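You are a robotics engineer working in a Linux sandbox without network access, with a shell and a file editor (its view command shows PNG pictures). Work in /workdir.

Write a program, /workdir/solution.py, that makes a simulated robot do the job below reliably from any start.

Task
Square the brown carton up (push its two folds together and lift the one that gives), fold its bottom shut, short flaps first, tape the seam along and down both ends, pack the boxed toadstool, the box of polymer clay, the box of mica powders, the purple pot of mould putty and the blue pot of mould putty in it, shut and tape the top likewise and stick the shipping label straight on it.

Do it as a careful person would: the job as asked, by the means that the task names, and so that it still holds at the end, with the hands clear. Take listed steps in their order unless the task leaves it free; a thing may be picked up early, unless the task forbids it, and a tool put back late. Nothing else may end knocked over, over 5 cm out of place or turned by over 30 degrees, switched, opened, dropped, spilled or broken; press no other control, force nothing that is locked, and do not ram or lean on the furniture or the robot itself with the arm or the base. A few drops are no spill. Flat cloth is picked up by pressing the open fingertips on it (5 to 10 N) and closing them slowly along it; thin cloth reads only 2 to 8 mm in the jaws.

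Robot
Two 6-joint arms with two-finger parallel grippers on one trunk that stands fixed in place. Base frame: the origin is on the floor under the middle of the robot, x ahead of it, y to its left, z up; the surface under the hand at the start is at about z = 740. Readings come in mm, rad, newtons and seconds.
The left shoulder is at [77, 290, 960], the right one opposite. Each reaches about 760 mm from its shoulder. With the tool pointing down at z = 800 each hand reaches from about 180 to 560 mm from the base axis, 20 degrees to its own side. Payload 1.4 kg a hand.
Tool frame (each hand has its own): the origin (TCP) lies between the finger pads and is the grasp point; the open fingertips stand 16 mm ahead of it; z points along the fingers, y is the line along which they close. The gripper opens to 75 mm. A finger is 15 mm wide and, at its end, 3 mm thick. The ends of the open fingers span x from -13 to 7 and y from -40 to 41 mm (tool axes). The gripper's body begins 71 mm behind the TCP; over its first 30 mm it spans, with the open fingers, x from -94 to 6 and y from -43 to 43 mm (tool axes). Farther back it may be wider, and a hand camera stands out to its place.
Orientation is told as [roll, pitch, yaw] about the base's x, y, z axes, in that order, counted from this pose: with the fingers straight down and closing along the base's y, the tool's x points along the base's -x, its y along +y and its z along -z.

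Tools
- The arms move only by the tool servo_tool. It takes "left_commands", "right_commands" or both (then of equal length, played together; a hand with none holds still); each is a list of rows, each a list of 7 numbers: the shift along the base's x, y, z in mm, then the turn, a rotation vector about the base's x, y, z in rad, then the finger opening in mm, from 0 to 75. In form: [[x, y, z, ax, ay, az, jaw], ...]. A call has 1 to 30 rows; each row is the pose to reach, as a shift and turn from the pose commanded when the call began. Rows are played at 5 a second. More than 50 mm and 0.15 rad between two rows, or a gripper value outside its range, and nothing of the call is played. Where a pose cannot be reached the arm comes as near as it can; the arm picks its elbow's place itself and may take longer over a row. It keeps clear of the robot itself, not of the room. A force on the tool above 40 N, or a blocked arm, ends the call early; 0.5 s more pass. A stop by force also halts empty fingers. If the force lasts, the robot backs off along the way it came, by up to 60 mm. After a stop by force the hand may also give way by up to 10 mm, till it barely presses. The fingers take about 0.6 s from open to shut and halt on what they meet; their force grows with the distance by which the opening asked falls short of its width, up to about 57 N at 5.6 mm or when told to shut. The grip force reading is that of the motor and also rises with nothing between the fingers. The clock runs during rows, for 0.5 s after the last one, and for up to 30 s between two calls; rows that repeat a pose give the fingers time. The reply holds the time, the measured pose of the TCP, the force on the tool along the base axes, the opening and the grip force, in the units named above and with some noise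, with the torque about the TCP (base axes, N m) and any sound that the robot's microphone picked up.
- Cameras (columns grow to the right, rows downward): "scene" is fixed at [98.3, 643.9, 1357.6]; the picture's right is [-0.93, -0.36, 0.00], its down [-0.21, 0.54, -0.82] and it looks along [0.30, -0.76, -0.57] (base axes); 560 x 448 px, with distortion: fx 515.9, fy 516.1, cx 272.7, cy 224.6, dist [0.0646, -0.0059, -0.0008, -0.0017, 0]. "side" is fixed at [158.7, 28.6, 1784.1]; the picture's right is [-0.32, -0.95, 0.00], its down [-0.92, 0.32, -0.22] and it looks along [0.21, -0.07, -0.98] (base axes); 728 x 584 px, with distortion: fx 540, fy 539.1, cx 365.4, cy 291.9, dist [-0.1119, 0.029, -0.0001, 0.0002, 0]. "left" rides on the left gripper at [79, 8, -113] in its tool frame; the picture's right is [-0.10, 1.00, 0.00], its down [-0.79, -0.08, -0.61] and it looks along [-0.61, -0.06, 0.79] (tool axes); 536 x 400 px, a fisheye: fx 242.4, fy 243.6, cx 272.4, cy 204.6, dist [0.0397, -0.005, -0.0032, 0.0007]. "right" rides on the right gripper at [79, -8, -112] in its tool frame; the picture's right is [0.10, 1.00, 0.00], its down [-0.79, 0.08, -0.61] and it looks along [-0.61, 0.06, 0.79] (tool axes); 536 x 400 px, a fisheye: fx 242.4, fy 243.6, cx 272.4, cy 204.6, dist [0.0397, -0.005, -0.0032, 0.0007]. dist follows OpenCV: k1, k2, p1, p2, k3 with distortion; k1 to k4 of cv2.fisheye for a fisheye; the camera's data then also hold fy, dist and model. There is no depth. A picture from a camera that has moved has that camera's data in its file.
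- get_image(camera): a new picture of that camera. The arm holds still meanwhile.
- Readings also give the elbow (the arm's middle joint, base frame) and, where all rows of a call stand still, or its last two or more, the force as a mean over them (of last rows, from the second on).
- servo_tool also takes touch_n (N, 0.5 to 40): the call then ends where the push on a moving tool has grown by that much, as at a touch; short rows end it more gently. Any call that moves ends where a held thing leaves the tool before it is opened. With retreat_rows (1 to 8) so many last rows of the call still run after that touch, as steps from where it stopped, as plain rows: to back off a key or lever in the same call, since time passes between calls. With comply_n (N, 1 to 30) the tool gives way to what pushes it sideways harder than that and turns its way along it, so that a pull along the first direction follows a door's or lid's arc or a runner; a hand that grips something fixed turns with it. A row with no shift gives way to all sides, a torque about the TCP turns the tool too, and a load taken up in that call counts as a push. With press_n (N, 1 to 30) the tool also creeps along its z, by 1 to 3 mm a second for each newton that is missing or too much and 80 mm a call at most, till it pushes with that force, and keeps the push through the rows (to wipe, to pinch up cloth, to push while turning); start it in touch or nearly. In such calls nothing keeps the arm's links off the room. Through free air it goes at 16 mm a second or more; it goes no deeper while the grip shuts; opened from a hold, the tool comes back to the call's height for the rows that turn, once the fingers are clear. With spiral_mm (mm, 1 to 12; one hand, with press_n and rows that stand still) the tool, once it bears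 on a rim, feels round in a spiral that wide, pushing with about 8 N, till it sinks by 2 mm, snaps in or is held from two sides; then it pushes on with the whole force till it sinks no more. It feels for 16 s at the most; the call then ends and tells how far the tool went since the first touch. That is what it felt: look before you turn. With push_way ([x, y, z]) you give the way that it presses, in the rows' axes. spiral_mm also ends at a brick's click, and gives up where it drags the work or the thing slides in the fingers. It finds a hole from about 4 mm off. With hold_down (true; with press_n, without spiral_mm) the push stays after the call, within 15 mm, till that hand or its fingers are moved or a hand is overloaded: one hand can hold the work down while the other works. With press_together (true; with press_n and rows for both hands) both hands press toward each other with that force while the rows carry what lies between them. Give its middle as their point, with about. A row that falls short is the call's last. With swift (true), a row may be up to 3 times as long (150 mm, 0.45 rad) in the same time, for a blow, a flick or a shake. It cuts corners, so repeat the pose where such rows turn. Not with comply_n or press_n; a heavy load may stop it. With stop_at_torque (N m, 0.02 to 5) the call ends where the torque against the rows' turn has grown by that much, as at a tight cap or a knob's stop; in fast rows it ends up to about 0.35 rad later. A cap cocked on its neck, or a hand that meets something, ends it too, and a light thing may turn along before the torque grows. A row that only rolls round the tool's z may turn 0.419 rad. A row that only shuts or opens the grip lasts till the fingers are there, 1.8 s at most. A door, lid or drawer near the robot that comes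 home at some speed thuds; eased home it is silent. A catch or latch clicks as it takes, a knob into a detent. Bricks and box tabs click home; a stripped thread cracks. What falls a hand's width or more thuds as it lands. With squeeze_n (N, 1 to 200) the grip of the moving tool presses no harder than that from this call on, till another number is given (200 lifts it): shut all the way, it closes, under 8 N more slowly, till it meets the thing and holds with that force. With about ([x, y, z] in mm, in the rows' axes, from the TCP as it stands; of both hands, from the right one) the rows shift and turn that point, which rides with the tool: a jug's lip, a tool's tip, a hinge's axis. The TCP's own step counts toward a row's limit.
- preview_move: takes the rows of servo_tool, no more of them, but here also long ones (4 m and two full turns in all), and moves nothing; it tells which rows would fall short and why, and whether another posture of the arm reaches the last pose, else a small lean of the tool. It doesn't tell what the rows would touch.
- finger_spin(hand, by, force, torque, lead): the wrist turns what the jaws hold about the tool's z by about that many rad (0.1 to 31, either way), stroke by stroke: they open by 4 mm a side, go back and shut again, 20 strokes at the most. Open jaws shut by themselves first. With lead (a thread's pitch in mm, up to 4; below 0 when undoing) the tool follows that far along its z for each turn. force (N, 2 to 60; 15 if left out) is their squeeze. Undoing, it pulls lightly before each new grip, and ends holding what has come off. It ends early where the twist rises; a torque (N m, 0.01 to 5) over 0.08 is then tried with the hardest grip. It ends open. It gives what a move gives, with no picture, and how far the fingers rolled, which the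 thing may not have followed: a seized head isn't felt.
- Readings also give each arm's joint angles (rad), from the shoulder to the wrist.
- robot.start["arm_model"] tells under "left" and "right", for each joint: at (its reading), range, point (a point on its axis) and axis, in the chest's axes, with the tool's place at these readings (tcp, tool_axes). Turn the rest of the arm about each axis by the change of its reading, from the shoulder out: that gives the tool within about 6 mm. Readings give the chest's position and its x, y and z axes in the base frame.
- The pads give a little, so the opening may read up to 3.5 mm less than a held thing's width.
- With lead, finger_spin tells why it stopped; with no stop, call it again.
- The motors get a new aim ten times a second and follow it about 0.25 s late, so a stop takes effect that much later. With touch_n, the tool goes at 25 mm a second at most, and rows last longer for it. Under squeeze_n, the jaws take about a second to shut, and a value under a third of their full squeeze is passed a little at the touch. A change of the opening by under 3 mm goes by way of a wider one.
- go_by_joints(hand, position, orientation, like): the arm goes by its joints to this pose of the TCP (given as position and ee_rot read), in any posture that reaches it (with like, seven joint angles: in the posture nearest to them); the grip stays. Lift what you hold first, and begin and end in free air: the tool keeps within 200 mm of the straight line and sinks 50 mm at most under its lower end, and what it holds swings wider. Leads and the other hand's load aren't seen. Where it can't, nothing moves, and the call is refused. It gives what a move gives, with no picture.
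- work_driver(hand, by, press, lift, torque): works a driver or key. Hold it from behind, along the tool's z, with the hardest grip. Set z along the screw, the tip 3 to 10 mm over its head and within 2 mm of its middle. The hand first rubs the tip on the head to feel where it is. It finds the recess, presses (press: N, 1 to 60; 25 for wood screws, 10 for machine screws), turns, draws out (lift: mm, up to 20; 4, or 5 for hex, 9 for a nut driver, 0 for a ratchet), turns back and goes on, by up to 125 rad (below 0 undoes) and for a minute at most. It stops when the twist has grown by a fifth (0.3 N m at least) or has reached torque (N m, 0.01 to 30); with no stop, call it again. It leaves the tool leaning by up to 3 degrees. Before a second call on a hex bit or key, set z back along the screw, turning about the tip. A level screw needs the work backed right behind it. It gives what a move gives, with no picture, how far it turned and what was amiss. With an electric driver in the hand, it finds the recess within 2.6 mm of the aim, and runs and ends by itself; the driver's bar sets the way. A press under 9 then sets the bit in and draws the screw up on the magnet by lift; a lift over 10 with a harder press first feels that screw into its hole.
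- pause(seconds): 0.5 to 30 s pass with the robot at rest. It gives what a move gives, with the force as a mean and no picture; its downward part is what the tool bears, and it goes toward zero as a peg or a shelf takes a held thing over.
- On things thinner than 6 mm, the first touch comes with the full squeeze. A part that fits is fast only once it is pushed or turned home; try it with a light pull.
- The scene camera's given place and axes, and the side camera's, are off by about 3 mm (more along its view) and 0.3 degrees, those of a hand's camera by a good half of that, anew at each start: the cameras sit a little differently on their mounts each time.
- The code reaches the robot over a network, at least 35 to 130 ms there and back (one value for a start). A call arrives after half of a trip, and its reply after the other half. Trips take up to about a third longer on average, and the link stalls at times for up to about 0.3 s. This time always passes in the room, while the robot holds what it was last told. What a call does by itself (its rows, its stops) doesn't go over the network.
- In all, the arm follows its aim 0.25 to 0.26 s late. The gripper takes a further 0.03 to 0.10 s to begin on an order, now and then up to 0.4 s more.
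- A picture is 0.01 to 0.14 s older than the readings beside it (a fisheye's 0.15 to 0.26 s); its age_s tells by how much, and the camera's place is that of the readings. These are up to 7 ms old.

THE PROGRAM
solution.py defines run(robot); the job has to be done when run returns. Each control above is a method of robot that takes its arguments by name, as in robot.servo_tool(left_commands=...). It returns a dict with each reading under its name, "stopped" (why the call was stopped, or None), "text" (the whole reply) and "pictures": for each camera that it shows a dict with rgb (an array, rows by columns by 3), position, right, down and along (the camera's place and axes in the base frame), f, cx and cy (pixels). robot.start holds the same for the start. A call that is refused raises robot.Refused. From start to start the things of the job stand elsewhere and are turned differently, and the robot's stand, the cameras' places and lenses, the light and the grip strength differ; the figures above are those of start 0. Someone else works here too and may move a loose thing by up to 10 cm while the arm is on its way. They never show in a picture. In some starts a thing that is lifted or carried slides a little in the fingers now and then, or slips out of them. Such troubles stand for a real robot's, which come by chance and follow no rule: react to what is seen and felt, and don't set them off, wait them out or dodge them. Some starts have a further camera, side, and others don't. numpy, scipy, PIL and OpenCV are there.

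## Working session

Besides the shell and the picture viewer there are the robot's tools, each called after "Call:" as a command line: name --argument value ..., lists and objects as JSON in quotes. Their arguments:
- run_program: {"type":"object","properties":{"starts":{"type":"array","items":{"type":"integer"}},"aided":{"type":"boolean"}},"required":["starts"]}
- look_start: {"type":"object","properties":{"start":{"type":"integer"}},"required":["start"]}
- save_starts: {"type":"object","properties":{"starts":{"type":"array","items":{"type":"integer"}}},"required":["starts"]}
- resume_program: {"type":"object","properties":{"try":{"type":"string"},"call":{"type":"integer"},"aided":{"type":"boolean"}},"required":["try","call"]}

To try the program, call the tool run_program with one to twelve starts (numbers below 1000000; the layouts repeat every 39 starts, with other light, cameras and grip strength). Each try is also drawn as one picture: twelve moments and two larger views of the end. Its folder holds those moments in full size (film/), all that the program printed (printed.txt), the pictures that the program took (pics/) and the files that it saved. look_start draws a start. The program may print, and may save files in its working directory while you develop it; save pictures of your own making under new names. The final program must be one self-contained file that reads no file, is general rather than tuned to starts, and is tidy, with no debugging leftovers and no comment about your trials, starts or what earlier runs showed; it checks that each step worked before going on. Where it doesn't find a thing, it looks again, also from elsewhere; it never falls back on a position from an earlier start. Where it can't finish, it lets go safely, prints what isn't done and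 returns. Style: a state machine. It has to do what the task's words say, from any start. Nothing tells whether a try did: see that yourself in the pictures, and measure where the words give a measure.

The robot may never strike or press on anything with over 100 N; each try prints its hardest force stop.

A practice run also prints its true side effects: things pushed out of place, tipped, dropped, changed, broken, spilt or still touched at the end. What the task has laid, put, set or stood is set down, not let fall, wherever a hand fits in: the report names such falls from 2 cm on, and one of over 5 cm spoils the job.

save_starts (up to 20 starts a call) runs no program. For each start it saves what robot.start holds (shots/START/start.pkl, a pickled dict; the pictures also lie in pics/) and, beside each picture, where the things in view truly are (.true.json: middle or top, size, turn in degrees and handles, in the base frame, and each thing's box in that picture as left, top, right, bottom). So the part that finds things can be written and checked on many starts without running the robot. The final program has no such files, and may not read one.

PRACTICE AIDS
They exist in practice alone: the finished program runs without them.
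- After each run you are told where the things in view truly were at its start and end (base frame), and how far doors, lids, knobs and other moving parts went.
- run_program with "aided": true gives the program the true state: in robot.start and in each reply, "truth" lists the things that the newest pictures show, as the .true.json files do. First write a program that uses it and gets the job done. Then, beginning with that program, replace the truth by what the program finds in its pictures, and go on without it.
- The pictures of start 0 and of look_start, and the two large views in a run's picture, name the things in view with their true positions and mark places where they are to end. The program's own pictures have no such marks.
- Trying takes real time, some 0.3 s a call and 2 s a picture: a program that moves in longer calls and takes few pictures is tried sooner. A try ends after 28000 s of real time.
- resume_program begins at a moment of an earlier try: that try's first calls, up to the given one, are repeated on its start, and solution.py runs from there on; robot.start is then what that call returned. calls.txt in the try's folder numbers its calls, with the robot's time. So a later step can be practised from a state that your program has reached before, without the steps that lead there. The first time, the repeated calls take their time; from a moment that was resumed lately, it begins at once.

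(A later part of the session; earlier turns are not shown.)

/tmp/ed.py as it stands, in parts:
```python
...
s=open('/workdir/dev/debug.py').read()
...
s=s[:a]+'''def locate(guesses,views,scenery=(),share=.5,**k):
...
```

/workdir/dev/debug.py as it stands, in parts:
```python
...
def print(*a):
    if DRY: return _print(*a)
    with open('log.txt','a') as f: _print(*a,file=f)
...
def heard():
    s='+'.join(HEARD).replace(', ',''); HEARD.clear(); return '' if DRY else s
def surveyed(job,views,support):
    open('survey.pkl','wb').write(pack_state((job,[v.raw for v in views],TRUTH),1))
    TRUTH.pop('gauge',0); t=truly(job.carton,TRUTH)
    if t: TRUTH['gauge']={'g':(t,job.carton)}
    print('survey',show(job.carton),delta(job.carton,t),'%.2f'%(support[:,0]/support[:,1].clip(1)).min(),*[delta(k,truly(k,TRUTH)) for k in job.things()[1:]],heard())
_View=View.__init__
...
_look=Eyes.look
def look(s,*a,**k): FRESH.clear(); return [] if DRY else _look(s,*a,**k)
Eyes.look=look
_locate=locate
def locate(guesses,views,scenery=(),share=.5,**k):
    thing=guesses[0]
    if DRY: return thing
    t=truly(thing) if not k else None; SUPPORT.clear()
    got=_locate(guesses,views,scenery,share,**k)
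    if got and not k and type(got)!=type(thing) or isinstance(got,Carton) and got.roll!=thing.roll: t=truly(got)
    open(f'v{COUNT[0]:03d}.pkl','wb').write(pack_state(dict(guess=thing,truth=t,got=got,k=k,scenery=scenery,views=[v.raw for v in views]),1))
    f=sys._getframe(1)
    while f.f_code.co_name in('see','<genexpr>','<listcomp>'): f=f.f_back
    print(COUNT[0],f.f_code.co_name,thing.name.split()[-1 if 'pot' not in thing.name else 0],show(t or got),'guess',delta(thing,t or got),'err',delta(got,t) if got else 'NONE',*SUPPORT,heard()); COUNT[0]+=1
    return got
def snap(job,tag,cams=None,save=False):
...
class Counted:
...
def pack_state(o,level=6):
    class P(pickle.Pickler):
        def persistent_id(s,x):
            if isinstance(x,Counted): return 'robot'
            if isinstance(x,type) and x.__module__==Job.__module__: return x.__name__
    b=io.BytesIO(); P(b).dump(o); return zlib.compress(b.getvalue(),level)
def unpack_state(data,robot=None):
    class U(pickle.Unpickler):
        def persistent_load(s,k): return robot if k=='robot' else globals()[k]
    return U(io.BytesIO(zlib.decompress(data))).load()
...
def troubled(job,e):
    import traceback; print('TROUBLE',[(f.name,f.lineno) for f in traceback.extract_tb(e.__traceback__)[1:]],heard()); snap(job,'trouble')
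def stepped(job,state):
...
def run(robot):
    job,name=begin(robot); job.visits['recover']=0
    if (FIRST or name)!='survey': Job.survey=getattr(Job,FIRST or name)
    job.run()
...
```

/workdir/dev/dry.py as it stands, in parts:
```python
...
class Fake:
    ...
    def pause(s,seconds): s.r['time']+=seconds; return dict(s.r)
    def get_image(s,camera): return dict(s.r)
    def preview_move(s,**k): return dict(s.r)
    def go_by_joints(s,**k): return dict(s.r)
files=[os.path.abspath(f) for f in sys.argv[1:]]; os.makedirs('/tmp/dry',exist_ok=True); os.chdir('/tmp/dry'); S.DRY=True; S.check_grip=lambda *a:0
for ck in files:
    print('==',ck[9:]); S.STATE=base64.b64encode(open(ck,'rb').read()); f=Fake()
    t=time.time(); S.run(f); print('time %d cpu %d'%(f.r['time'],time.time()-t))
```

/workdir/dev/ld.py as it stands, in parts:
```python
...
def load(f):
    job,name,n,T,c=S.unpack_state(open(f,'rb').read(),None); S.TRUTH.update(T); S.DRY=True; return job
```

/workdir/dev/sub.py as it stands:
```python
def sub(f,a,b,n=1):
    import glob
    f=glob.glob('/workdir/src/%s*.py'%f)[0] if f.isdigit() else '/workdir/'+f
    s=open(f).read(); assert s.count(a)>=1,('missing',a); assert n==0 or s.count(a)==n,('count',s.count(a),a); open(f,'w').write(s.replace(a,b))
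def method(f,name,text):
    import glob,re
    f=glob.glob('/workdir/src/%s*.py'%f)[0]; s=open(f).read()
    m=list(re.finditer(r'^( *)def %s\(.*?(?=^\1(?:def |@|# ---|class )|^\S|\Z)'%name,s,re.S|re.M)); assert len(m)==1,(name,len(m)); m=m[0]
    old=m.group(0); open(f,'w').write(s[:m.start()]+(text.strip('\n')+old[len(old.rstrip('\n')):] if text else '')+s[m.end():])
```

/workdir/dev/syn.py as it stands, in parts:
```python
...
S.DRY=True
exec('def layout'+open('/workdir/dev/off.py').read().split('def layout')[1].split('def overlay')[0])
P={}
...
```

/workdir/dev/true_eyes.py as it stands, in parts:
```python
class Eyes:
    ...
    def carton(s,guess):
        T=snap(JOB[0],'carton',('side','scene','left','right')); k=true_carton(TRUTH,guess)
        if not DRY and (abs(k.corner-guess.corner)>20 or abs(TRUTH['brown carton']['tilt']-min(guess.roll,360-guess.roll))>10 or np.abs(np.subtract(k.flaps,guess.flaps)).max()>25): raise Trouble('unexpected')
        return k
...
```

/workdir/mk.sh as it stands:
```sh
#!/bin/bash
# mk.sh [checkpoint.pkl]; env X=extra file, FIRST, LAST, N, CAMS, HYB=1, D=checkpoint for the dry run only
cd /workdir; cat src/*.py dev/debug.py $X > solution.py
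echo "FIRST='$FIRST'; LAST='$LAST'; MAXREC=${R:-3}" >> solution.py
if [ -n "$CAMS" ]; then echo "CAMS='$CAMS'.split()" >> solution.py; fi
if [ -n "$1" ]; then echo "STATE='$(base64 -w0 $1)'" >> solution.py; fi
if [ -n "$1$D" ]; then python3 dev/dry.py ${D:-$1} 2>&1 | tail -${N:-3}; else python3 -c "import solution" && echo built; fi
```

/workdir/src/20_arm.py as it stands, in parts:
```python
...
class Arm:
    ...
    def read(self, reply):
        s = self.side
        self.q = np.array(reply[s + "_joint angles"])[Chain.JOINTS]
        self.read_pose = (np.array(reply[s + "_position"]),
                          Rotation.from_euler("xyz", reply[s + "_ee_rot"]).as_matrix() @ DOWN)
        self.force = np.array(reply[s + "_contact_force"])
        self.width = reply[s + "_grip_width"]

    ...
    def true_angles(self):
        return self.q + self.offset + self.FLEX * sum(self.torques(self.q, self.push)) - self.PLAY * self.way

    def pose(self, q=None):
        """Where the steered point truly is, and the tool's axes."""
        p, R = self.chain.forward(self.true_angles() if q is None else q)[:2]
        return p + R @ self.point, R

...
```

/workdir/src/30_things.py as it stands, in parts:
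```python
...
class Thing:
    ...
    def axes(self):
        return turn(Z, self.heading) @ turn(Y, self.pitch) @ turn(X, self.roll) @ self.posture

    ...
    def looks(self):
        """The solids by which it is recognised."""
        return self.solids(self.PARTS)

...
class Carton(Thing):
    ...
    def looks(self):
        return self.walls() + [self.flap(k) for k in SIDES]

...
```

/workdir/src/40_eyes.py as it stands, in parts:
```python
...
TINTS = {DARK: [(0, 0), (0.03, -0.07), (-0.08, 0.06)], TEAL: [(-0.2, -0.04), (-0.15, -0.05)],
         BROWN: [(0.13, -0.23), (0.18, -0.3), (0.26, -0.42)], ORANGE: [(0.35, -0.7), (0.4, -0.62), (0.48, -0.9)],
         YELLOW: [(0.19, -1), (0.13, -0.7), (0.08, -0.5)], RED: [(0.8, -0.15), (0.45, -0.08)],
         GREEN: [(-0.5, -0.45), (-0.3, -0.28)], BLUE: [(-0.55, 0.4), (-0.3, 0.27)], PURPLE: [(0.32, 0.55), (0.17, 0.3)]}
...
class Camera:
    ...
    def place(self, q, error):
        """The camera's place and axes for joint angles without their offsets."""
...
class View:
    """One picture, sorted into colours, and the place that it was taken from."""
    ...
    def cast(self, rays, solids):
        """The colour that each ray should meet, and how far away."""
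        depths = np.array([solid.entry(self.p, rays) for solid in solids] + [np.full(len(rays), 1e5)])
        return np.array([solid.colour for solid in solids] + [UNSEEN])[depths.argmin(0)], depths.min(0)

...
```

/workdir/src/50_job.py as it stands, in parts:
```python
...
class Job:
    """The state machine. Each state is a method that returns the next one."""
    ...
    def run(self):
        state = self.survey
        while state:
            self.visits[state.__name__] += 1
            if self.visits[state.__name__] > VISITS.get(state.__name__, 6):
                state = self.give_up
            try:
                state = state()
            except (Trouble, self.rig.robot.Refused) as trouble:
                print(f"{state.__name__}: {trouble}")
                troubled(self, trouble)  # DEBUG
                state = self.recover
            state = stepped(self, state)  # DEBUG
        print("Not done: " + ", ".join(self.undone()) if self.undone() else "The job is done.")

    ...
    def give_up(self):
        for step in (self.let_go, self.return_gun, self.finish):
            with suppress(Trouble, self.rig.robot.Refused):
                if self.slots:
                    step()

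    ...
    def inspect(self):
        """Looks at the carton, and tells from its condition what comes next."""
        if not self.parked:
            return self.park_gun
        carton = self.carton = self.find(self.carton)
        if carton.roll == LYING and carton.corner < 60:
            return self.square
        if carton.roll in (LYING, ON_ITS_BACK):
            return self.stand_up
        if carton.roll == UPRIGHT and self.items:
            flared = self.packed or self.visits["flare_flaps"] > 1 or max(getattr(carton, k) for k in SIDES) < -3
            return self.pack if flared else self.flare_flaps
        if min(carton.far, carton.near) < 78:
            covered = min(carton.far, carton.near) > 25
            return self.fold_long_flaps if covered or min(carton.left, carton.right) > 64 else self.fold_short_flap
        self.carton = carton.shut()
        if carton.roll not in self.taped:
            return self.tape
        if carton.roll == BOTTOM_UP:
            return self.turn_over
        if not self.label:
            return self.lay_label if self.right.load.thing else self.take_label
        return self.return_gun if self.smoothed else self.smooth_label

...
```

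Call:
run_program --starts '[0,1,3,6,12,17]' --aided true

```text
start 0: the program crashed; ended at 113 s after 77 calls; force stops 0; side effects: none; picture: runs/064_start0/film.png
truly, at the start (base frame, mm): brown carton middle [304.0, -113.0, 742.0], turned -85.0 degrees; boxed toadstool middle [444.0, 34.0, 761.0], turned -29.0 degrees; brown carton inside top [260.0, -116.0, 818.0], turned -85.0 degrees; box of polymer clay middle [561.0, 48.0, 757.0], turned -9.0 degrees; box of mica powders middle [473.0, 170.0, 756.0], turned 106.0 degrees; pot of mould putty middle [385.0, 164.0, 761.0], turned 79.0 degrees; pot of mould putty middle [298.0, 50.0, 761.0], turned 152.0 degrees; shipping label middle [606.0, -346.0, 815.0], turned -109.0 degrees; brown carton back wall middle [316.0, -262.0, 751.0], turned to 178.0 degrees (shut 90.0, open 0.0); brown carton back top flap middle [405.0, -255.0, 751.0], turned to 0.0 degrees (shut 90.0, open 0.0); brown carton front top flap middle [393.0, -106.0, 742.0], turned to 0.0 degrees (shut 90.0, open 0.0); brown carton left wall middle [302.0, -83.0, 748.0], turned to 2.0 degrees (shut 90.0, open 0.0); brown carton back bottom flap middle [228.0, -269.0, 751.0], turned to 0.0 degrees (shut 90.0, open 0.0); brown carton left top flap middle [386.0, -76.0, 748.0], turned to 0.0 degrees (shut 90.0, open 0.0); brown carton front bottom flap middle [216.0, -120.0, 742.0], turned to 0.0 degrees (shut 90.0, open 0.0); brown carton left bottom flap middle [217.0, -90.0, 748.0], turned to 0.0 degrees (shut 90.0, open 0.0)
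truly, at the end (base frame, mm): brown carton middle [304.0, -113.0, 742.0], turned -85.0 degrees; boxed toadstool middle [444.0, 34.0, 761.0], turned -29.0 degrees; brown carton inside top [260.0, -116.0, 818.0], turned -85.0 degrees; box of polymer clay middle [561.0, 48.0, 757.0], turned -9.0 degrees; box of mica powders middle [473.0, 170.0, 756.0], turned 106.0 degrees; pot of mould putty middle [385.0, 164.0, 761.0], turned 79.0 degrees; pot of mould putty middle [298.0, 50.0, 761.0], turned 152.0 degrees; shipping label middle [606.0, -346.0, 815.0], turned -109.0 degrees; red tape gun middle [365.0, -513.0, 769.0], turned 11.0 degrees; brown carton right bottom flap middle [234.0, -299.0, 744.0], turned to -0.0 degrees (shut 90.0, open 0.0); brown carton right wall middle [319.0, -292.0, 744.0], turned to 2.0 degrees (shut 90.0, open 0.0); brown carton back wall middle [316.0, -262.0, 751.0], turned to 178.0 degrees (shut 90.0, open 0.0); brown carton back bottom flap middle [228.0, -269.0, 751.0], turned to 0.0 degrees (shut 90.0, open 0.0); brown carton back top flap middle [405.0, -255.0, 751.0], turned to 0.0 degrees (shut 90.0, open 0.0); label feeder middle [631.0, -354.0, 777.0], turned -109.0 degrees; brown carton front bottom flap middle [216.0, -120.0, 742.0], turned to 0.0 degrees (shut 90.0, open 0.0)
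truly, parts that move: brown carton back wall turns from 90 (shut) to 0 (open) degrees: 178 at the start, 178 to 178 on the way, 178 at the end; brown carton back top flap turns from 90 (shut) to 0 (open) degrees: 0 at the start, 0 to 0 on the way, 0 at the end; brown carton front top flap turns from 90 (shut) to 0 (open) degrees: 0 at the start, 0 to 0 on the way, 0 at the end; brown carton left wall turns from 90 (shut) to 0 (open) degrees: 2 at the start, 2 to 2 on the way, 2 at the end; brown carton back bottom flap turns from 90 (shut) to 0 (open) degrees: 0 at the start, 0 to 0 on the way, 0 at the end; brown carton left top flap turns from 90 (shut) to 0 (open) degrees: 0 at the start, 0 to 0 on the way, 0 at the end; brown carton front bottom flap turns from 90 (shut) to 0 (open) degrees: 0 at the start, 0 to 0 on the way, 0 at the end; brown carton left bottom flap turns from 90 (shut) to 0 (open) degrees: 0 at the start, 0 to 0 on the way, 0 at the end
Traceback (most recent call last):
  File "solution.py", line 2079, in run
    job.run()
    ~~~~~~~^^
  File "solution.py", line 1157, in run
    state = state()
  File "solution.py", line 1337, in survey
    things = [locate([thing], views, [table, flat, *[other for other in things if other is not thing]], 0.4)
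              ~~~~~~^^^^^^^^^^^^^^^^^^^^^^^^^^^^^^^^^^^^^^^^^^^^^^^^^^^^^^^^^^^^^^^^^^^^^^^^^^^^^^^^^^^^^^^^
  File "solution.py", line 2026, in locate
    print(COUNT[0],f.f_code.co_name,thing.name.split()[-1 if 'pot' not in thing.name else 0],show(t or got),'guess',delta(thing,t or got),'err',delta(got,t) if got else 'NONE',*SUPPORT,heard()); COUNT[0]+=1
                                    ~~~~~~~~~~~~~~~~~~^^^^^^^^^^^^^^^^^^^^^^^^^^^^^^^^^^^^^^
IndexError: list index out of range

start 1: the program crashed; ended at 127 s after 79 calls; force stops 0; side effects: none; picture: runs/064_start1/film.png
truly, at the start (base frame, mm): brown carton middle [505.0, 35.0, 742.0], turned -90.0 degrees; boxed toadstool middle [611.0, 346.0, 761.0], turned 155.0 degrees; brown carton inside top [460.0, 35.0, 818.0], turned -90.0 degrees; box of polymer clay middle [553.0, 222.0, 757.0], turned -32.0 degrees; box of mica powders middle [638.0, 186.0, 756.0], turned -100.0 degrees; pot of mould putty middle [460.0, 227.0, 761.0], turned 107.0 degrees; pot of mould putty middle [417.0, 336.0, 761.0], turned 16.0 degrees; shipping label middle [675.0, -285.0, 815.0], turned -90.0 degrees; brown carton left bottom flap middle [420.0, 65.0, 748.0], turned to 0.0 degrees (shut 90.0, open 0.0); red tape gun middle [469.0, -378.0, 769.0], turned 6.0 degrees; brown carton front bottom flap middle [416.0, 35.0, 742.0], turned to 0.0 degrees (shut 90.0, open 0.0); brown carton left wall middle [505.0, 65.0, 748.0], turned to 2.0 degrees (shut 90.0, open 0.0); brown carton left top flap middle [590.0, 65.0, 748.0], turned to 0.0 degrees (shut 90.0, open 0.0); brown carton right bottom flap middle [420.0, -145.0, 744.0], turned to -0.0 degrees (shut 90.0, open 0.0); brown carton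 front top flap middle [594.0, 35.0, 742.0], turned to 0.0 degrees (shut 90.0, open 0.0); brown carton back bottom flap middle [416.0, -115.0, 751.0], turned to 0.0 degrees (shut 90.0, open 0.0)
truly, at the end (base frame, mm): brown carton middle [505.0, 35.0, 742.0], turned -90.0 degrees; boxed toadstool middle [611.0, 346.0, 761.0], turned 155.0 degrees; brown carton inside top [460.0, 35.0, 818.0], turned -90.0 degrees; box of polymer clay middle [553.0, 222.0, 757.0], turned -32.0 degrees; box of mica powders middle [638.0, 186.0, 756.0], turned -100.0 degrees; pot of mould putty middle [460.0, 227.0, 761.0], turned 107.0 degrees; pot of mould putty middle [417.0, 336.0, 761.0], turned 16.0 degrees; shipping label middle [675.0, -285.0, 815.0], turned -90.0 degrees; red tape gun middle [469.0, -378.0, 769.0], turned 6.0 degrees; brown carton left bottom flap middle [420.0, 65.0, 748.0], turned to 0.0 degrees (shut 90.0, open 0.0); brown carton front bottom flap middle [416.0, 35.0, 742.0], turned to 0.0 degrees (shut 90.0, open 0.0); short wall middle [595.0, -675.0, 785.0], turned -90.0 degrees; brown carton right bottom flap middle [420.0, -145.0, 744.0], turned to -0.0 degrees (shut 90.0, open 0.0)
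truly, parts that move: brown carton left bottom flap turns from 90 (shut) to 0 (open) degrees: 0 at the start, 0 to 0 on the way, 0 at the end; brown carton front bottom flap turns from 90 (shut) to 0 (open) degrees: 0 at the start, 0 to 0 on the way, 0 at the end; brown carton left wall turns from 90 (shut) to 0 (open) degrees: 2 at the start, 2 to 2 on the way, 2 at the end; brown carton left top flap turns from 90 (shut) to 0 (open) degrees: 0 at the start, 0 to 0 on the way, 0 at the end; brown carton right bottom flap turns from 90 (shut) to 0 (open) degrees: -0 at the start, -0 to -0 on the way, -0 at the end; brown carton front top flap turns from 90 (shut) to 0 (open) degrees: 0 at the start, 0 to 0 on the way, 0 at the end; brown carton back bottom flap turns from 90 (shut) to 0 (open) degrees: 0 at the start, 0 to 0 on the way, 0 at the end; brown carton back wall turns from 90 (shut) to 0 (open) degrees: 178 at the start, 178 to 178 on the way, 178 at the end
Traceback (most recent call last):
  File "solution.py", line 2079, in run
    job.run()
    ~~~~~~~^^
  File "solution.py", line 1157, in run
    state = state()
  File "solution.py", line 1337, in survey
    things = [locate([thing], views, [table, flat, *[other for other in things if other is not thing]], 0.4)
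              ~~~~~~^^^^^^^^^^^^^^^^^^^^^^^^^^^^^^^^^^^^^^^^^^^^^^^^^^^^^^^^^^^^^^^^^^^^^^^^^^^^^^^^^^^^^^^^
  File "solution.py", line 2026, in locate
    print(COUNT[0],f.f_code.co_name,thing.name.split()[-1 if 'pot' not in thing.name else 0],show(t or got),'guess',delta(thing,t or got),'err',delta(got,t) if got else 'NONE',*SUPPORT,heard()); COUNT[0]+=1
                                    ~~~~~~~~~~~~~~~~~~^^^^^^^^^^^^^^^^^^^^^^^^^^^^^^^^^^^^^^
IndexError: list index out of range

start 3: the program crashed; ended at 108 s after 75 calls; force stops 0; side effects: none; picture: runs/064_start3/film.png
truly, at the start (base frame, mm): brown carton middle [454.0, -55.0, 742.0], turned -109.0 degrees; boxed toadstool middle [372.0, 129.0, 761.0], turned -9.0 degrees; brown carton inside top [411.0, -40.0, 818.0], turned -109.0 degrees; box of polymer clay middle [295.0, 237.0, 757.0], turned 101.0 degrees; box of mica powders middle [521.0, 131.0, 756.0], turned 147.0 degrees; pot of mould putty middle [392.0, 237.0, 761.0], turned 87.0 degrees; pot of mould putty middle [539.0, 247.0, 761.0], turned -63.0 degrees; shipping label middle [684.0, -383.0, 815.0], turned -68.0 degrees; brown carton back bottom flap middle [321.0, -167.0, 751.0], turned to 0.0 degrees (shut 90.0, open 0.0); brown carton front bottom flap middle [370.0, -26.0, 742.0], turned to 0.0 degrees (shut 90.0, open 0.0); brown carton back wall middle [405.0, -196.0, 751.0], turned to 178.0 degrees (shut 90.0, open 0.0); brown carton left bottom flap middle [383.0, 1.0, 748.0], turned to 0.0 degrees (shut 90.0, open 0.0); brown carton left wall middle [463.0, -26.0, 748.0], turned to 2.0 degrees (shut 90.0, open 0.0); brown carton back top flap middle [489.0, -225.0, 751.0], turned to 0.0 degrees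 (shut 90.0, open 0.0); brown carton front top flap middle [538.0, -84.0, 742.0], turned to 0.0 degrees (shut 90.0, open 0.0); brown carton left top flap middle [544.0, -54.0, 748.0], turned to 0.0 degrees (shut 90.0, open 0.0)
truly, at the end (base frame, mm): brown carton middle [454.0, -55.0, 742.0], turned -109.0 degrees; boxed toadstool middle [372.0, 129.0, 761.0], turned -9.0 degrees; brown carton inside top [411.0, -40.0, 818.0], turned -109.0 degrees; box of polymer clay middle [295.0, 237.0, 757.0], turned 101.0 degrees; box of mica powders middle [521.0, 131.0, 756.0], turned 147.0 degrees; pot of mould putty middle [392.0, 237.0, 761.0], turned 87.0 degrees; pot of mould putty middle [539.0, 247.0, 761.0], turned -63.0 degrees; shipping label middle [684.0, -383.0, 815.0], turned -68.0 degrees; red tape gun middle [364.0, -416.0, 769.0], turned 5.0 degrees; brown carton right wall middle [395.0, -225.0, 744.0], turned to 2.0 degrees (shut 90.0, open 0.0); brown carton right bottom flap middle [315.0, -197.0, 744.0], turned to -0.0 degrees (shut 90.0, open 0.0); brown carton right top flap middle [475.0, -253.0, 744.0], turned to -0.0 degrees (shut 90.0, open 0.0); brown carton back wall middle [405.0, -196.0, 751.0], turned to 178.0 degrees (shut 90.0, open 0.0); brown carton back bottom flap middle [321.0, -167.0, 751.0], turned to 0.0 degrees (shut 90.0, open 0.0); brown carton back top flap middle [489.0, -225.0, 751.0], turned to 0.0 degrees (shut 90.0, open 0.0); short wall middle [495.0, -775.0, 785.0], turned -90.0 degrees
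truly, parts that move: brown carton back bottom flap turns from 90 (shut) to 0 (open) degrees: 0 at the start, 0 to 0 on the way, 0 at the end; brown carton front bottom flap turns from 90 (shut) to 0 (open) degrees: 0 at the start, 0 to 0 on the way, 0 at the end; brown carton back wall turns from 90 (shut) to 0 (open) degrees: 178 at the start, 178 to 178 on the way, 178 at the end; brown carton left bottom flap turns from 90 (shut) to 0 (open) degrees: 0 at the start, 0 to 0 on the way, 0 at the end; brown carton left wall turns from 90 (shut) to 0 (open) degrees: 2 at the start, 2 to 2 on the way, 2 at the end; brown carton back top flap turns from 90 (shut) to 0 (open) degrees: 0 at the start, 0 to 0 on the way, 0 at the end; brown carton front top flap turns from 90 (shut) to 0 (open) degrees: 0 at the start, 0 to 0 on the way, 0 at the end; brown carton left top flap turns from 90 (shut) to 0 (open) degrees: 0 at the start, 0 to 0 on the way, 0 at the end
Traceback (most recent call last):
  File "solution.py", line 2079, in run
    job.run()
    ~~~~~~~^^
  File "solution.py", line 1157, in run
    state = state()
  File "solution.py", line 1337, in survey
    things = [locate([thing], views, [table, flat, *[other for other in things if other is not thing]], 0.4)
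              ~~~~~~^^^^^^^^^^^^^^^^^^^^^^^^^^^^^^^^^^^^^^^^^^^^^^^^^^^^^^^^^^^^^^^^^^^^^^^^^^^^^^^^^^^^^^^^
  File "solution.py", line 2026, in locate
    print(COUNT[0],f.f_code.co_name,thing.name.split()[-1 if 'pot' not in thing.name else 0],show(t or got),'guess',delta(thing,t or got),'err',delta(got,t) if got else 'NONE',*SUPPORT,heard()); COUNT[0]+=1
                                    ~~~~~~~~~~~~~~~~~~^^^^^^^^^^^^^^^^^^^^^^^^^^^^^^^^^^^^^^
IndexError: list index out of range

start 6: the program crashed; ended at 113 s after 73 calls; force stops 0; side effects: none; picture: runs/064_start6/film.png
truly, at the start (base frame, mm): brown carton middle [353.0, -194.0, 742.0], turned -80.0 degrees; boxed toadstool middle [392.0, 20.0, 761.0], turned 4.0 degrees; brown carton inside top [309.0, -202.0, 818.0], turned -80.0 degrees; box of polymer clay middle [399.0, 141.0, 757.0], turned 68.0 degrees; box of mica powders middle [488.0, -4.0, 756.0], turned 62.0 degrees; pot of mould putty middle [269.0, 30.0, 761.0], turned -147.0 degrees; pot of mould putty middle [270.0, 128.0, 761.0], turned 116.0 degrees; shipping label middle [707.0, -439.0, 815.0], turned -128.0 degrees; brown carton left wall middle [347.0, -165.0, 748.0], turned to 2.0 degrees (shut 90.0, open 0.0); brown carton left bottom flap middle [264.0, -180.0, 748.0], turned to 0.0 degrees (shut 90.0, open 0.0); brown carton front bottom flap middle [265.0, -210.0, 742.0], turned to 0.0 degrees (shut 90.0, open 0.0); brown carton left top flap middle [431.0, -150.0, 748.0], turned to 0.0 degrees (shut 90.0, open 0.0); brown carton front top flap middle [440.0, -179.0, 742.0], turned to 0.0 degrees (shut 90.0, open 0.0); brown carton back wall middle [379.0, -342.0, 751.0], turned to 178.0 degrees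 (shut 90.0, open 0.0); brown carton back bottom flap middle [292.0, -358.0, 751.0], turned to 0.0 degrees (shut 90.0, open 0.0); brown carton right wall middle [385.0, -372.0, 744.0], turned to 2.0 degrees (shut 90.0, open 0.0)
truly, at the end (base frame, mm): brown carton middle [353.0, -194.0, 742.0], turned -80.0 degrees; boxed toadstool middle [392.0, 20.0, 761.0], turned 4.0 degrees; brown carton inside top [309.0, -202.0, 818.0], turned -80.0 degrees; box of polymer clay middle [399.0, 141.0, 757.0], turned 68.0 degrees; box of mica powders middle [488.0, -4.0, 756.0], turned 62.0 degrees; pot of mould putty middle [269.0, 30.0, 761.0], turned -147.0 degrees; pot of mould putty middle [270.0, 128.0, 761.0], turned 116.0 degrees; shipping label middle [707.0, -439.0, 815.0], turned -128.0 degrees; brown carton right bottom flap middle [301.0, -387.0, 744.0], turned to -0.0 degrees (shut 90.0, open 0.0); brown carton back bottom flap middle [292.0, -358.0, 751.0], turned to 0.0 degrees (shut 90.0, open 0.0); brown carton right wall middle [385.0, -372.0, 744.0], turned to 2.0 degrees (shut 90.0, open 0.0); brown carton back wall middle [379.0, -342.0, 751.0], turned to 178.0 degrees (shut 90.0, open 0.0); red tape gun middle [456.0, -553.0, 769.0], turned 15.0 degrees; brown carton right top flap middle [468.0, -357.0, 744.0], turned to -0.0 degrees (shut 90.0, open 0.0); brown carton back top flap middle [467.0, -326.0, 751.0], turned to 0.0 degrees (shut 90.0, open 0.0); brown carton front bottom flap middle [265.0, -210.0, 742.0], turned to 0.0 degrees (shut 90.0, open 0.0)
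truly, parts that move: brown carton left wall turns from 90 (shut) to 0 (open) degrees: 2 at the start, 2 to 2 on the way, 2 at the end; brown carton left bottom flap turns from 90 (shut) to 0 (open) degrees: 0 at the start, 0 to 0 on the way, 0 at the end; brown carton front bottom flap turns from 90 (shut) to 0 (open) degrees: 0 at the start, 0 to 0 on the way, 0 at the end; brown carton left top flap turns from 90 (shut) to 0 (open) degrees: 0 at the start, 0 to 0 on the way, 0 at the end; brown carton front top flap turns from 90 (shut) to 0 (open) degrees: 0 at the start, 0 to 0 on the way, 0 at the end; brown carton back wall turns from 90 (shut) to 0 (open) degrees: 178 at the start, 178 to 178 on the way, 178 at the end; brown carton back bottom flap turns from 90 (shut) to 0 (open) degrees: 0 at the start, 0 to 0 on the way, 0 at the end; brown carton right wall turns from 90 (shut) to 0 (open) degrees: 2 at the start, 2 to 2 on the way, 2 at the end
Traceback (most recent call last):
  File "solution.py", line 2079, in run
    job.run()
    ~~~~~~~^^
  File "solution.py", line 1157, in run
    state = state()
  File "solution.py", line 1337, in survey
    things = [locate([thing], views, [table, flat, *[other for other in things if other is not thing]], 0.4)
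              ~~~~~~^^^^^^^^^^^^^^^^^^^^^^^^^^^^^^^^^^^^^^^^^^^^^^^^^^^^^^^^^^^^^^^^^^^^^^^^^^^^^^^^^^^^^^^^
  File "solution.py", line 2026, in locate
    print(COUNT[0],f.f_code.co_name,thing.name.split()[-1 if 'pot' not in thing.name else 0],show(t or got),'guess',delta(thing,t or got),'err',delta(got,t) if got else 'NONE',*SUPPORT,heard()); COUNT[0]+=1
                                    ~~~~~~~~~~~~~~~~~~^^^^^^^^^^^^^^^^^^^^^^^^^^^^^^^^^^^^^^
IndexError: list index out of range

start 12: the program crashed; ended at 123 s after 78 calls; force stops 0; side effects: none; picture: runs/064_start12/film.png
truly, at the start (base frame, mm): brown carton middle [472.0, -22.0, 742.0], turned -77.0 degrees; boxed toadstool middle [517.0, 166.0, 761.0], turned 159.0 degrees; brown carton inside top [428.0, -32.0, 818.0], turned -77.0 degrees; box of polymer clay middle [404.0, 241.0, 757.0], turned 113.0 degrees; box of mica powders middle [603.0, 194.0, 756.0], turned 75.0 degrees; pot of mould putty middle [348.0, 100.0, 761.0], turned -169.0 degrees; pot of mould putty middle [317.0, 232.0, 761.0], turned -6.0 degrees; shipping label middle [670.0, -359.0, 815.0], turned -123.0 degrees; brown carton front bottom flap middle [385.0, -41.0, 742.0], turned to 0.0 degrees (shut 90.0, open 0.0); brown carton left bottom flap middle [382.0, -11.0, 748.0], turned to 0.0 degrees (shut 90.0, open 0.0); brown carton back bottom flap middle [418.0, -188.0, 751.0], turned to 0.0 degrees (shut 90.0, open 0.0); brown carton left wall middle [465.0, 7.0, 748.0], turned to 2.0 degrees (shut 90.0, open 0.0); brown carton back wall middle [505.0, -168.0, 751.0], turned to 178.0 degrees (shut 90.0, open 0.0); brown carton left top flap middle [548.0, 26.0, 748.0], turned to 0.0 degrees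 (shut 90.0, open 0.0); brown carton front top flap middle [558.0, -3.0, 742.0], turned to 0.0 degrees (shut 90.0, open 0.0); brown carton back top flap middle [591.0, -149.0, 751.0], turned to 0.0 degrees (shut 90.0, open 0.0)
truly, at the end (base frame, mm): brown carton middle [472.0, -22.0, 742.0], turned -77.0 degrees; boxed toadstool middle [517.0, 166.0, 761.0], turned 159.0 degrees; brown carton inside top [428.0, -32.0, 818.0], turned -77.0 degrees; box of polymer clay middle [404.0, 241.0, 757.0], turned 113.0 degrees; box of mica powders middle [603.0, 194.0, 756.0], turned 75.0 degrees; pot of mould putty middle [348.0, 100.0, 761.0], turned -169.0 degrees; pot of mould putty middle [317.0, 232.0, 761.0], turned -6.0 degrees; shipping label middle [670.0, -359.0, 815.0], turned -123.0 degrees; red tape gun middle [405.0, -422.0, 769.0], turned -9.0 degrees; brown carton right bottom flap middle [428.0, -216.0, 744.0], turned to -0.0 degrees (shut 90.0, open 0.0); brown carton back bottom flap middle [418.0, -188.0, 751.0], turned to 0.0 degrees (shut 90.0, open 0.0); brown carton back wall middle [505.0, -168.0, 751.0], turned to 178.0 degrees (shut 90.0, open 0.0)
truly, parts that move: brown carton front bottom flap turns from 90 (shut) to 0 (open) degrees: 0 at the start, 0 to 0 on the way, 0 at the end; brown carton left bottom flap turns from 90 (shut) to 0 (open) degrees: 0 at the start, 0 to 0 on the way, 0 at the end; brown carton back bottom flap turns from 90 (shut) to 0 (open) degrees: 0 at the start, 0 to 0 on the way, 0 at the end; brown carton left wall turns from 90 (shut) to 0 (open) degrees: 2 at the start, 2 to 2 on the way, 2 at the end; brown carton back wall turns from 90 (shut) to 0 (open) degrees: 178 at the start, 178 to 178 on the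 way, 178 at the end; brown carton left top flap turns from 90 (shut) to 0 (open) degrees: 0 at the start, 0 to 0 on the way, 0 at the end; brown carton front top flap turns from 90 (shut) to 0 (open) degrees: 0 at the start, 0 to 0 on the way, 0 at the end; brown carton back top flap turns from 90 (shut) to 0 (open) degrees: 0 at the start, 0 to 0 on the way, 0 at the end
Traceback (most recent call last):
  File "solution.py", line 2079, in run
    job.run()
    ~~~~~~~^^
  File "solution.py", line 1157, in run
    state = state()
  File "solution.py", line 1337, in survey
    things = [locate([thing], views, [table, flat, *[other for other in things if other is not thing]], 0.4)
              ~~~~~~^^^^^^^^^^^^^^^^^^^^^^^^^^^^^^^^^^^^^^^^^^^^^^^^^^^^^^^^^^^^^^^^^^^^^^^^^^^^^^^^^^^^^^^^
  File "solution.py", line 2026, in locate
    print(COUNT[0],f.f_code.co_name,thing.name.split()[-1 if 'pot' not in thing.name else 0],show(t or got),'guess',delta(thing,t or got),'err',delta(got,t) if got else 'NONE',*SUPPORT,heard()); COUNT[0]+=1
                                    ~~~~~~~~~~~~~~~~~~^^^^^^^^^^^^^^^^^^^^^^^^^^^^^^^^^^^^^^
IndexError: list index out of range

start 17: the program crashed; ended at 112 s after 75 calls; force stops 0; side effects: none; picture: runs/064_start17/film.png
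truly, at the start (base frame, mm): brown carton middle [384.0, -173.0, 742.0], turned -87.0 degrees; boxed toadstool middle [444.0, -9.0, 761.0], turned 9.0 degrees; brown carton inside top [340.0, -176.0, 818.0], turned -87.0 degrees; box of polymer clay middle [433.0, 74.0, 757.0], turned 176.0 degrees; box of mica powders middle [519.0, 118.0, 756.0], turned -94.0 degrees; pot of mould putty middle [275.0, 40.0, 761.0], turned -77.0 degrees; pot of mould putty middle [306.0, 150.0, 761.0], turned 179.0 degrees; shipping label middle [611.0, -432.0, 815.0], turned -84.0 degrees; brown carton back bottom flap middle [303.0, -328.0, 751.0], turned to 0.0 degrees (shut 90.0, open 0.0); brown carton front bottom flap middle [296.0, -178.0, 742.0], turned to 0.0 degrees (shut 90.0, open 0.0); brown carton left bottom flap middle [298.0, -148.0, 748.0], turned to 0.0 degrees (shut 90.0, open 0.0); brown carton back wall middle [392.0, -323.0, 751.0], turned to 178.0 degrees (shut 90.0, open 0.0); brown carton right bottom flap middle [309.0, -357.0, 744.0], turned to -0.0 degrees (shut 90.0, open 0.0); brown carton left wall middle [383.0, -143.0, 748.0], turned to 2.0 degrees (shut 90.0, open 0.0); brown carton right wall middle [394.0, -353.0, 744.0], turned to 2.0 degrees (shut 90.0, open 0.0); brown carton back top flap middle [481.0, -318.0, 751.0], turned to 0.0 degrees (shut 90.0, open 0.0)
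truly, at the end (base frame, mm): brown carton middle [384.0, -173.0, 742.0], turned -87.0 degrees; boxed toadstool middle [444.0, -9.0, 761.0], turned 9.0 degrees; brown carton inside top [340.0, -176.0, 818.0], turned -87.0 degrees; box of polymer clay middle [433.0, 74.0, 757.0], turned 176.0 degrees; box of mica powders middle [519.0, 118.0, 756.0], turned -94.0 degrees; pot of mould putty middle [275.0, 40.0, 761.0], turned -77.0 degrees; pot of mould putty middle [306.0, 150.0, 761.0], turned 179.0 degrees; shipping label middle [611.0, -432.0, 815.0], turned -84.0 degrees; red tape gun middle [381.0, -495.0, 769.0], turned 8.0 degrees; brown carton right bottom flap middle [309.0, -357.0, 744.0], turned to -0.0 degrees (shut 90.0, open 0.0); brown carton back bottom flap middle [303.0, -328.0, 751.0], turned to 0.0 degrees (shut 90.0, open 0.0); brown carton right wall middle [394.0, -353.0, 744.0], turned to 2.0 degrees (shut 90.0, open 0.0); brown carton back wall middle [392.0, -323.0, 751.0], turned to 178.0 degrees (shut 90.0, open 0.0); brown carton back top flap middle [481.0, -318.0, 751.0], turned to 0.0 degrees (shut 90.0, open 0.0); brown carton front bottom flap middle [296.0, -178.0, 742.0], turned to 0.0 degrees (shut 90.0, open 0.0); brown carton left bottom flap middle [298.0, -148.0, 748.0], turned to 0.0 degrees (shut 90.0, open 0.0)
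truly, parts that move: brown carton back bottom flap turns from 90 (shut) to 0 (open) degrees: 0 at the start, 0 to 0 on the way, 0 at the end; brown carton front bottom flap turns from 90 (shut) to 0 (open) degrees: 0 at the start, 0 to 0 on the way, 0 at the end; brown carton left bottom flap turns from 90 (shut) to 0 (open) degrees: 0 at the start, 0 to 0 on the way, 0 at the end; brown carton back wall turns from 90 (shut) to 0 (open) degrees: 178 at the start, 178 to 178 on the way, 178 at the end; brown carton right bottom flap turns from 90 (shut) to 0 (open) degrees: -0 at the start, -0 to -0 on the way, -0 at the end; brown carton left wall turns from 90 (shut) to 0 (open) degrees: 2 at the start, 2 to 2 on the way, 2 at the end; brown carton right wall turns from 90 (shut) to 0 (open) degrees: 2 at the start, 2 to 2 on the way, 2 at the end; brown carton back top flap turns from 90 (shut) to 0 (open) degrees: 0 at the start, 0 to 0 on the way, 0 at the end
Traceback (most recent call last):
  File "solution.py", line 2079, in run
    job.run()
    ~~~~~~~^^
  File "solution.py", line 1157, in run
    state = state()
  File "solution.py", line 1337, in survey
    things = [locate([thing], views, [table, flat, *[other for other in things if other is not thing]], 0.4)
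              ~~~~~~^^^^^^^^^^^^^^^^^^^^^^^^^^^^^^^^^^^^^^^^^^^^^^^^^^^^^^^^^^^^^^^^^^^^^^^^^^^^^^^^^^^^^^^^
  File "solution.py", line 2026, in locate
    print(COUNT[0],f.f_code.co_name,thing.name.split()[-1 if 'pot' not in thing.name else 0],show(t or got),'guess',delta(thing,t or got),'err',delta(got,t) if got else 'NONE',*SUPPORT,heard()); COUNT[0]+=1
                                    ~~~~~~~~~~~~~~~~~~^^^^^^^^^^^^^^^^^^^^^^^^^^^^^^^^^^^^^^
IndexError: list index out of range
```

```bash
cd /workdir; cat > sm.sh <<'E'
#!/bin/bash
# one-paragraph summary of each log
for d in /workdir/runs/$1*; do echo "== ${d##*/}"; grep -E "^CK|^[a-z_]+: |^Not done|^The job|^survey|tight" $d/log.txt | grep -v "tight fold_long" | sed -E 's/^CK ([0-9]+) (fold_)?([a-zA-Z_]+) t=.*/\3@\1/; s/^([a-z_]+: .*)/[[\1]]/; s/_flaps?@/@/; s/(Not done.{30}).*/\1/' | tr -s ' \n' ' ' | cut -c1-1500; echo; done
E
chmod +x sm.sh; ./sm.sh 064
```

```text
== 064_start0

== 064_start1

== 064_start12

== 064_start17

== 064_start3

== 064_start6
grep: /workdir/runs/064_start0/log.txt: No such file or directory
grep: /workdir/runs/064_start1/log.txt: No such file or directory
grep: /workdir/runs/064_start12/log.txt: No such file or directory
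grep: /workdir/runs/064_start17/log.txt: No such file or directory
grep: /workdir/runs/064_start3/log.txt: No such file or directory
grep: /workdir/runs/064_start6/log.txt: No such file or directory
```

```bash
cd /workdir && python3 - <<'E'
import sys; sys.path.insert(0,'/workdir/dev')
from sub import *
sub('50','except (Trouble, self.rig.robot.Refused) as trouble:','except Exception as trouble:')
sub('50','with suppress(Trouble, self.rig.robot.Refused):','with suppress(Exception):')
sub('dev/debug.py',"def look(s,*a,**k): FRESH.clear(); return [] if DRY else","RENDER=False\ndef look(s,*a,**k): FRESH.clear(); return [] if DRY and not RENDER else")
sub('dev/debug.py',"    if DRY: return thing\n    t=truly","    if DRY and not RENDER: return thing\n    if len(views)>8:\n        SUPPORT.clear(); got=_locate(guesses,views,scenery,share,**k); LINES.append(SUPPORT[0]); return got\n    t=truly")
sub('dev/debug.py',"job.things()[1:]],heard())","job.things()[1:]],heard()); print('  ',*LINES); LINES.clear()")
sub('dev/debug.py',"[1:]],heard()); snap(job,'trouble')","[1:]],heard(),*LINES); LINES.clear(); snap(job,'trouble')")
sub('dev/dry.py',"    def get_image(s,camera): return dict(s.r)\n","""    def get_image(s,camera):
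        j=S.JOB[0]; c=j.eyes.cameras[camera]; v=S.View.__new__(S.View); v.p,R=c.place(c.arm and c.arm.true_angles(),0*c.error)
        things=[j.table,j.carton,*j.things(),*j.packed]+[j.label]*bool(j.label) if j.slots else s.world
        for a in j.rig.arms:
            if a.load.thing:
                p,M=a.pose(); M=M@a.load.axes.T; x,y,z=p-M@a.load.point; things.append(S.replace(a.load.thing,x=x,y=y,level=z,heading=0,posture=M))
        col=v.cast(c.grid.reshape(-1,3)@R.T,[b for t in things for b in t.looks()])[0].reshape(c.grid.shape[:2])
        pal=np.array([np.exp([S.TINTS.get(k,[(0,0)])[0][0],0,S.TINTS.get(k,[(0,0)])[0][1]])*{S.WHITE:200,S.DARK:40,S.UNSEEN:60}.get(k,105)-8 for k in range(11)])
        return dict(pictures={camera:dict(rgb=S.cv2.resize(np.uint8(pal[col]),c.shape))})
""")
sub('dev/dry.py',"    t=time.time(); S.run(f)","""    if os.environ.get('RENDER'):
        S.RENDER=True; st=S.unpack_state(open(ck,'rb').read(),S.Counted(f,0,{})); j=st[0]
        if os.environ['RENDER']=='2':
            f.world=[j.table,j.carton,*j.things()]; S.STATE=base64.b64encode(S.pack_state((S.Job(j.rig.robot),'survey',0,{},0)))
    t=time.time(); S.run(f)""")
E
time RENDER=2 D=syn/01.pkl N=300 ./mk.sh > /tmp/o.txt; head -8 /tmp/o.txt | cut -c1-200; echo ...; tail -12 /tmp/o.txt | cut -c1-200
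```

```text
== syn/01.pkl
survey (505,-40,89) (0,0,0,0) 0.84 (0,0,0,0) (0,0,0,0) (0,0,0,0) (0,0,0,0) (0,0,0,0) (0,0,0,0) (0,0,0,0) 
   974/1041/0% 1392/1562/0% 1186/1305/0% 527/608/0% 437/480/0% 561/635/0% 356/385/0% 520/555/0%
CK 78 park_gun t=99
  park 1.11 (505,-365,5) (458,-416,40)
0 confirm gun (505,-365,5) guess (0,0,0,0) err (1,0,0,0) 212/244/0% 
1 confirm gun (458,-416,40) guess (0,0,0,0) err (1,-1,0,0) 186/207/0% 
2 find carton (505,-40,89) guess (0,0,0,0) err (1,0,0,0) 345/354/0% 
...
59 confirm printer (676,-285,0) guess (0,0,0,0) err (1,-1,0,0) 285/298/0% 
CK 670 lay_label t=1051
60 see_load label (501,-87,-1) guess (0,1,2,1) err - 13/19/0% 
  in hand [ 0.8  0.1 -0.5] [ 1.3  0.2 -1.4]
61 find carton r270(485,-72,140)c89[90,90,90,90] guess (0,0,0,0,0,0,0,0) err (0,0,0,0,10,10,10,-28) 242/289/0% 
CK 694 fold_long_flaps t=1095
  tight fold_long_flaps 1557 left -101.52
fold_long_flaps: the left hand finds no posture for its work
TROUBLE [('fold_long_flaps', 1557), ('choose', 1254)] 
CK 694 recover t=1095
Not done: sticking the label on, putting the tape gun back
time 1095 cpu 90
real	1m31.687s
user	1m23.357s
sys	0m8.447s
```

```bash
cd /workdir && python3 - <<'E'
import sys; sys.path.insert(0,'/workdir/dev')
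from sub import *
sub('50','        if min(carton.far, carton.near) < 78:\n            covered','        if min(carton.far, carton.near) < 76 and not self.label:\n            covered')
E
rm -rf runs/064*/pics; R=4 ./mk.sh
```

```text
built
```

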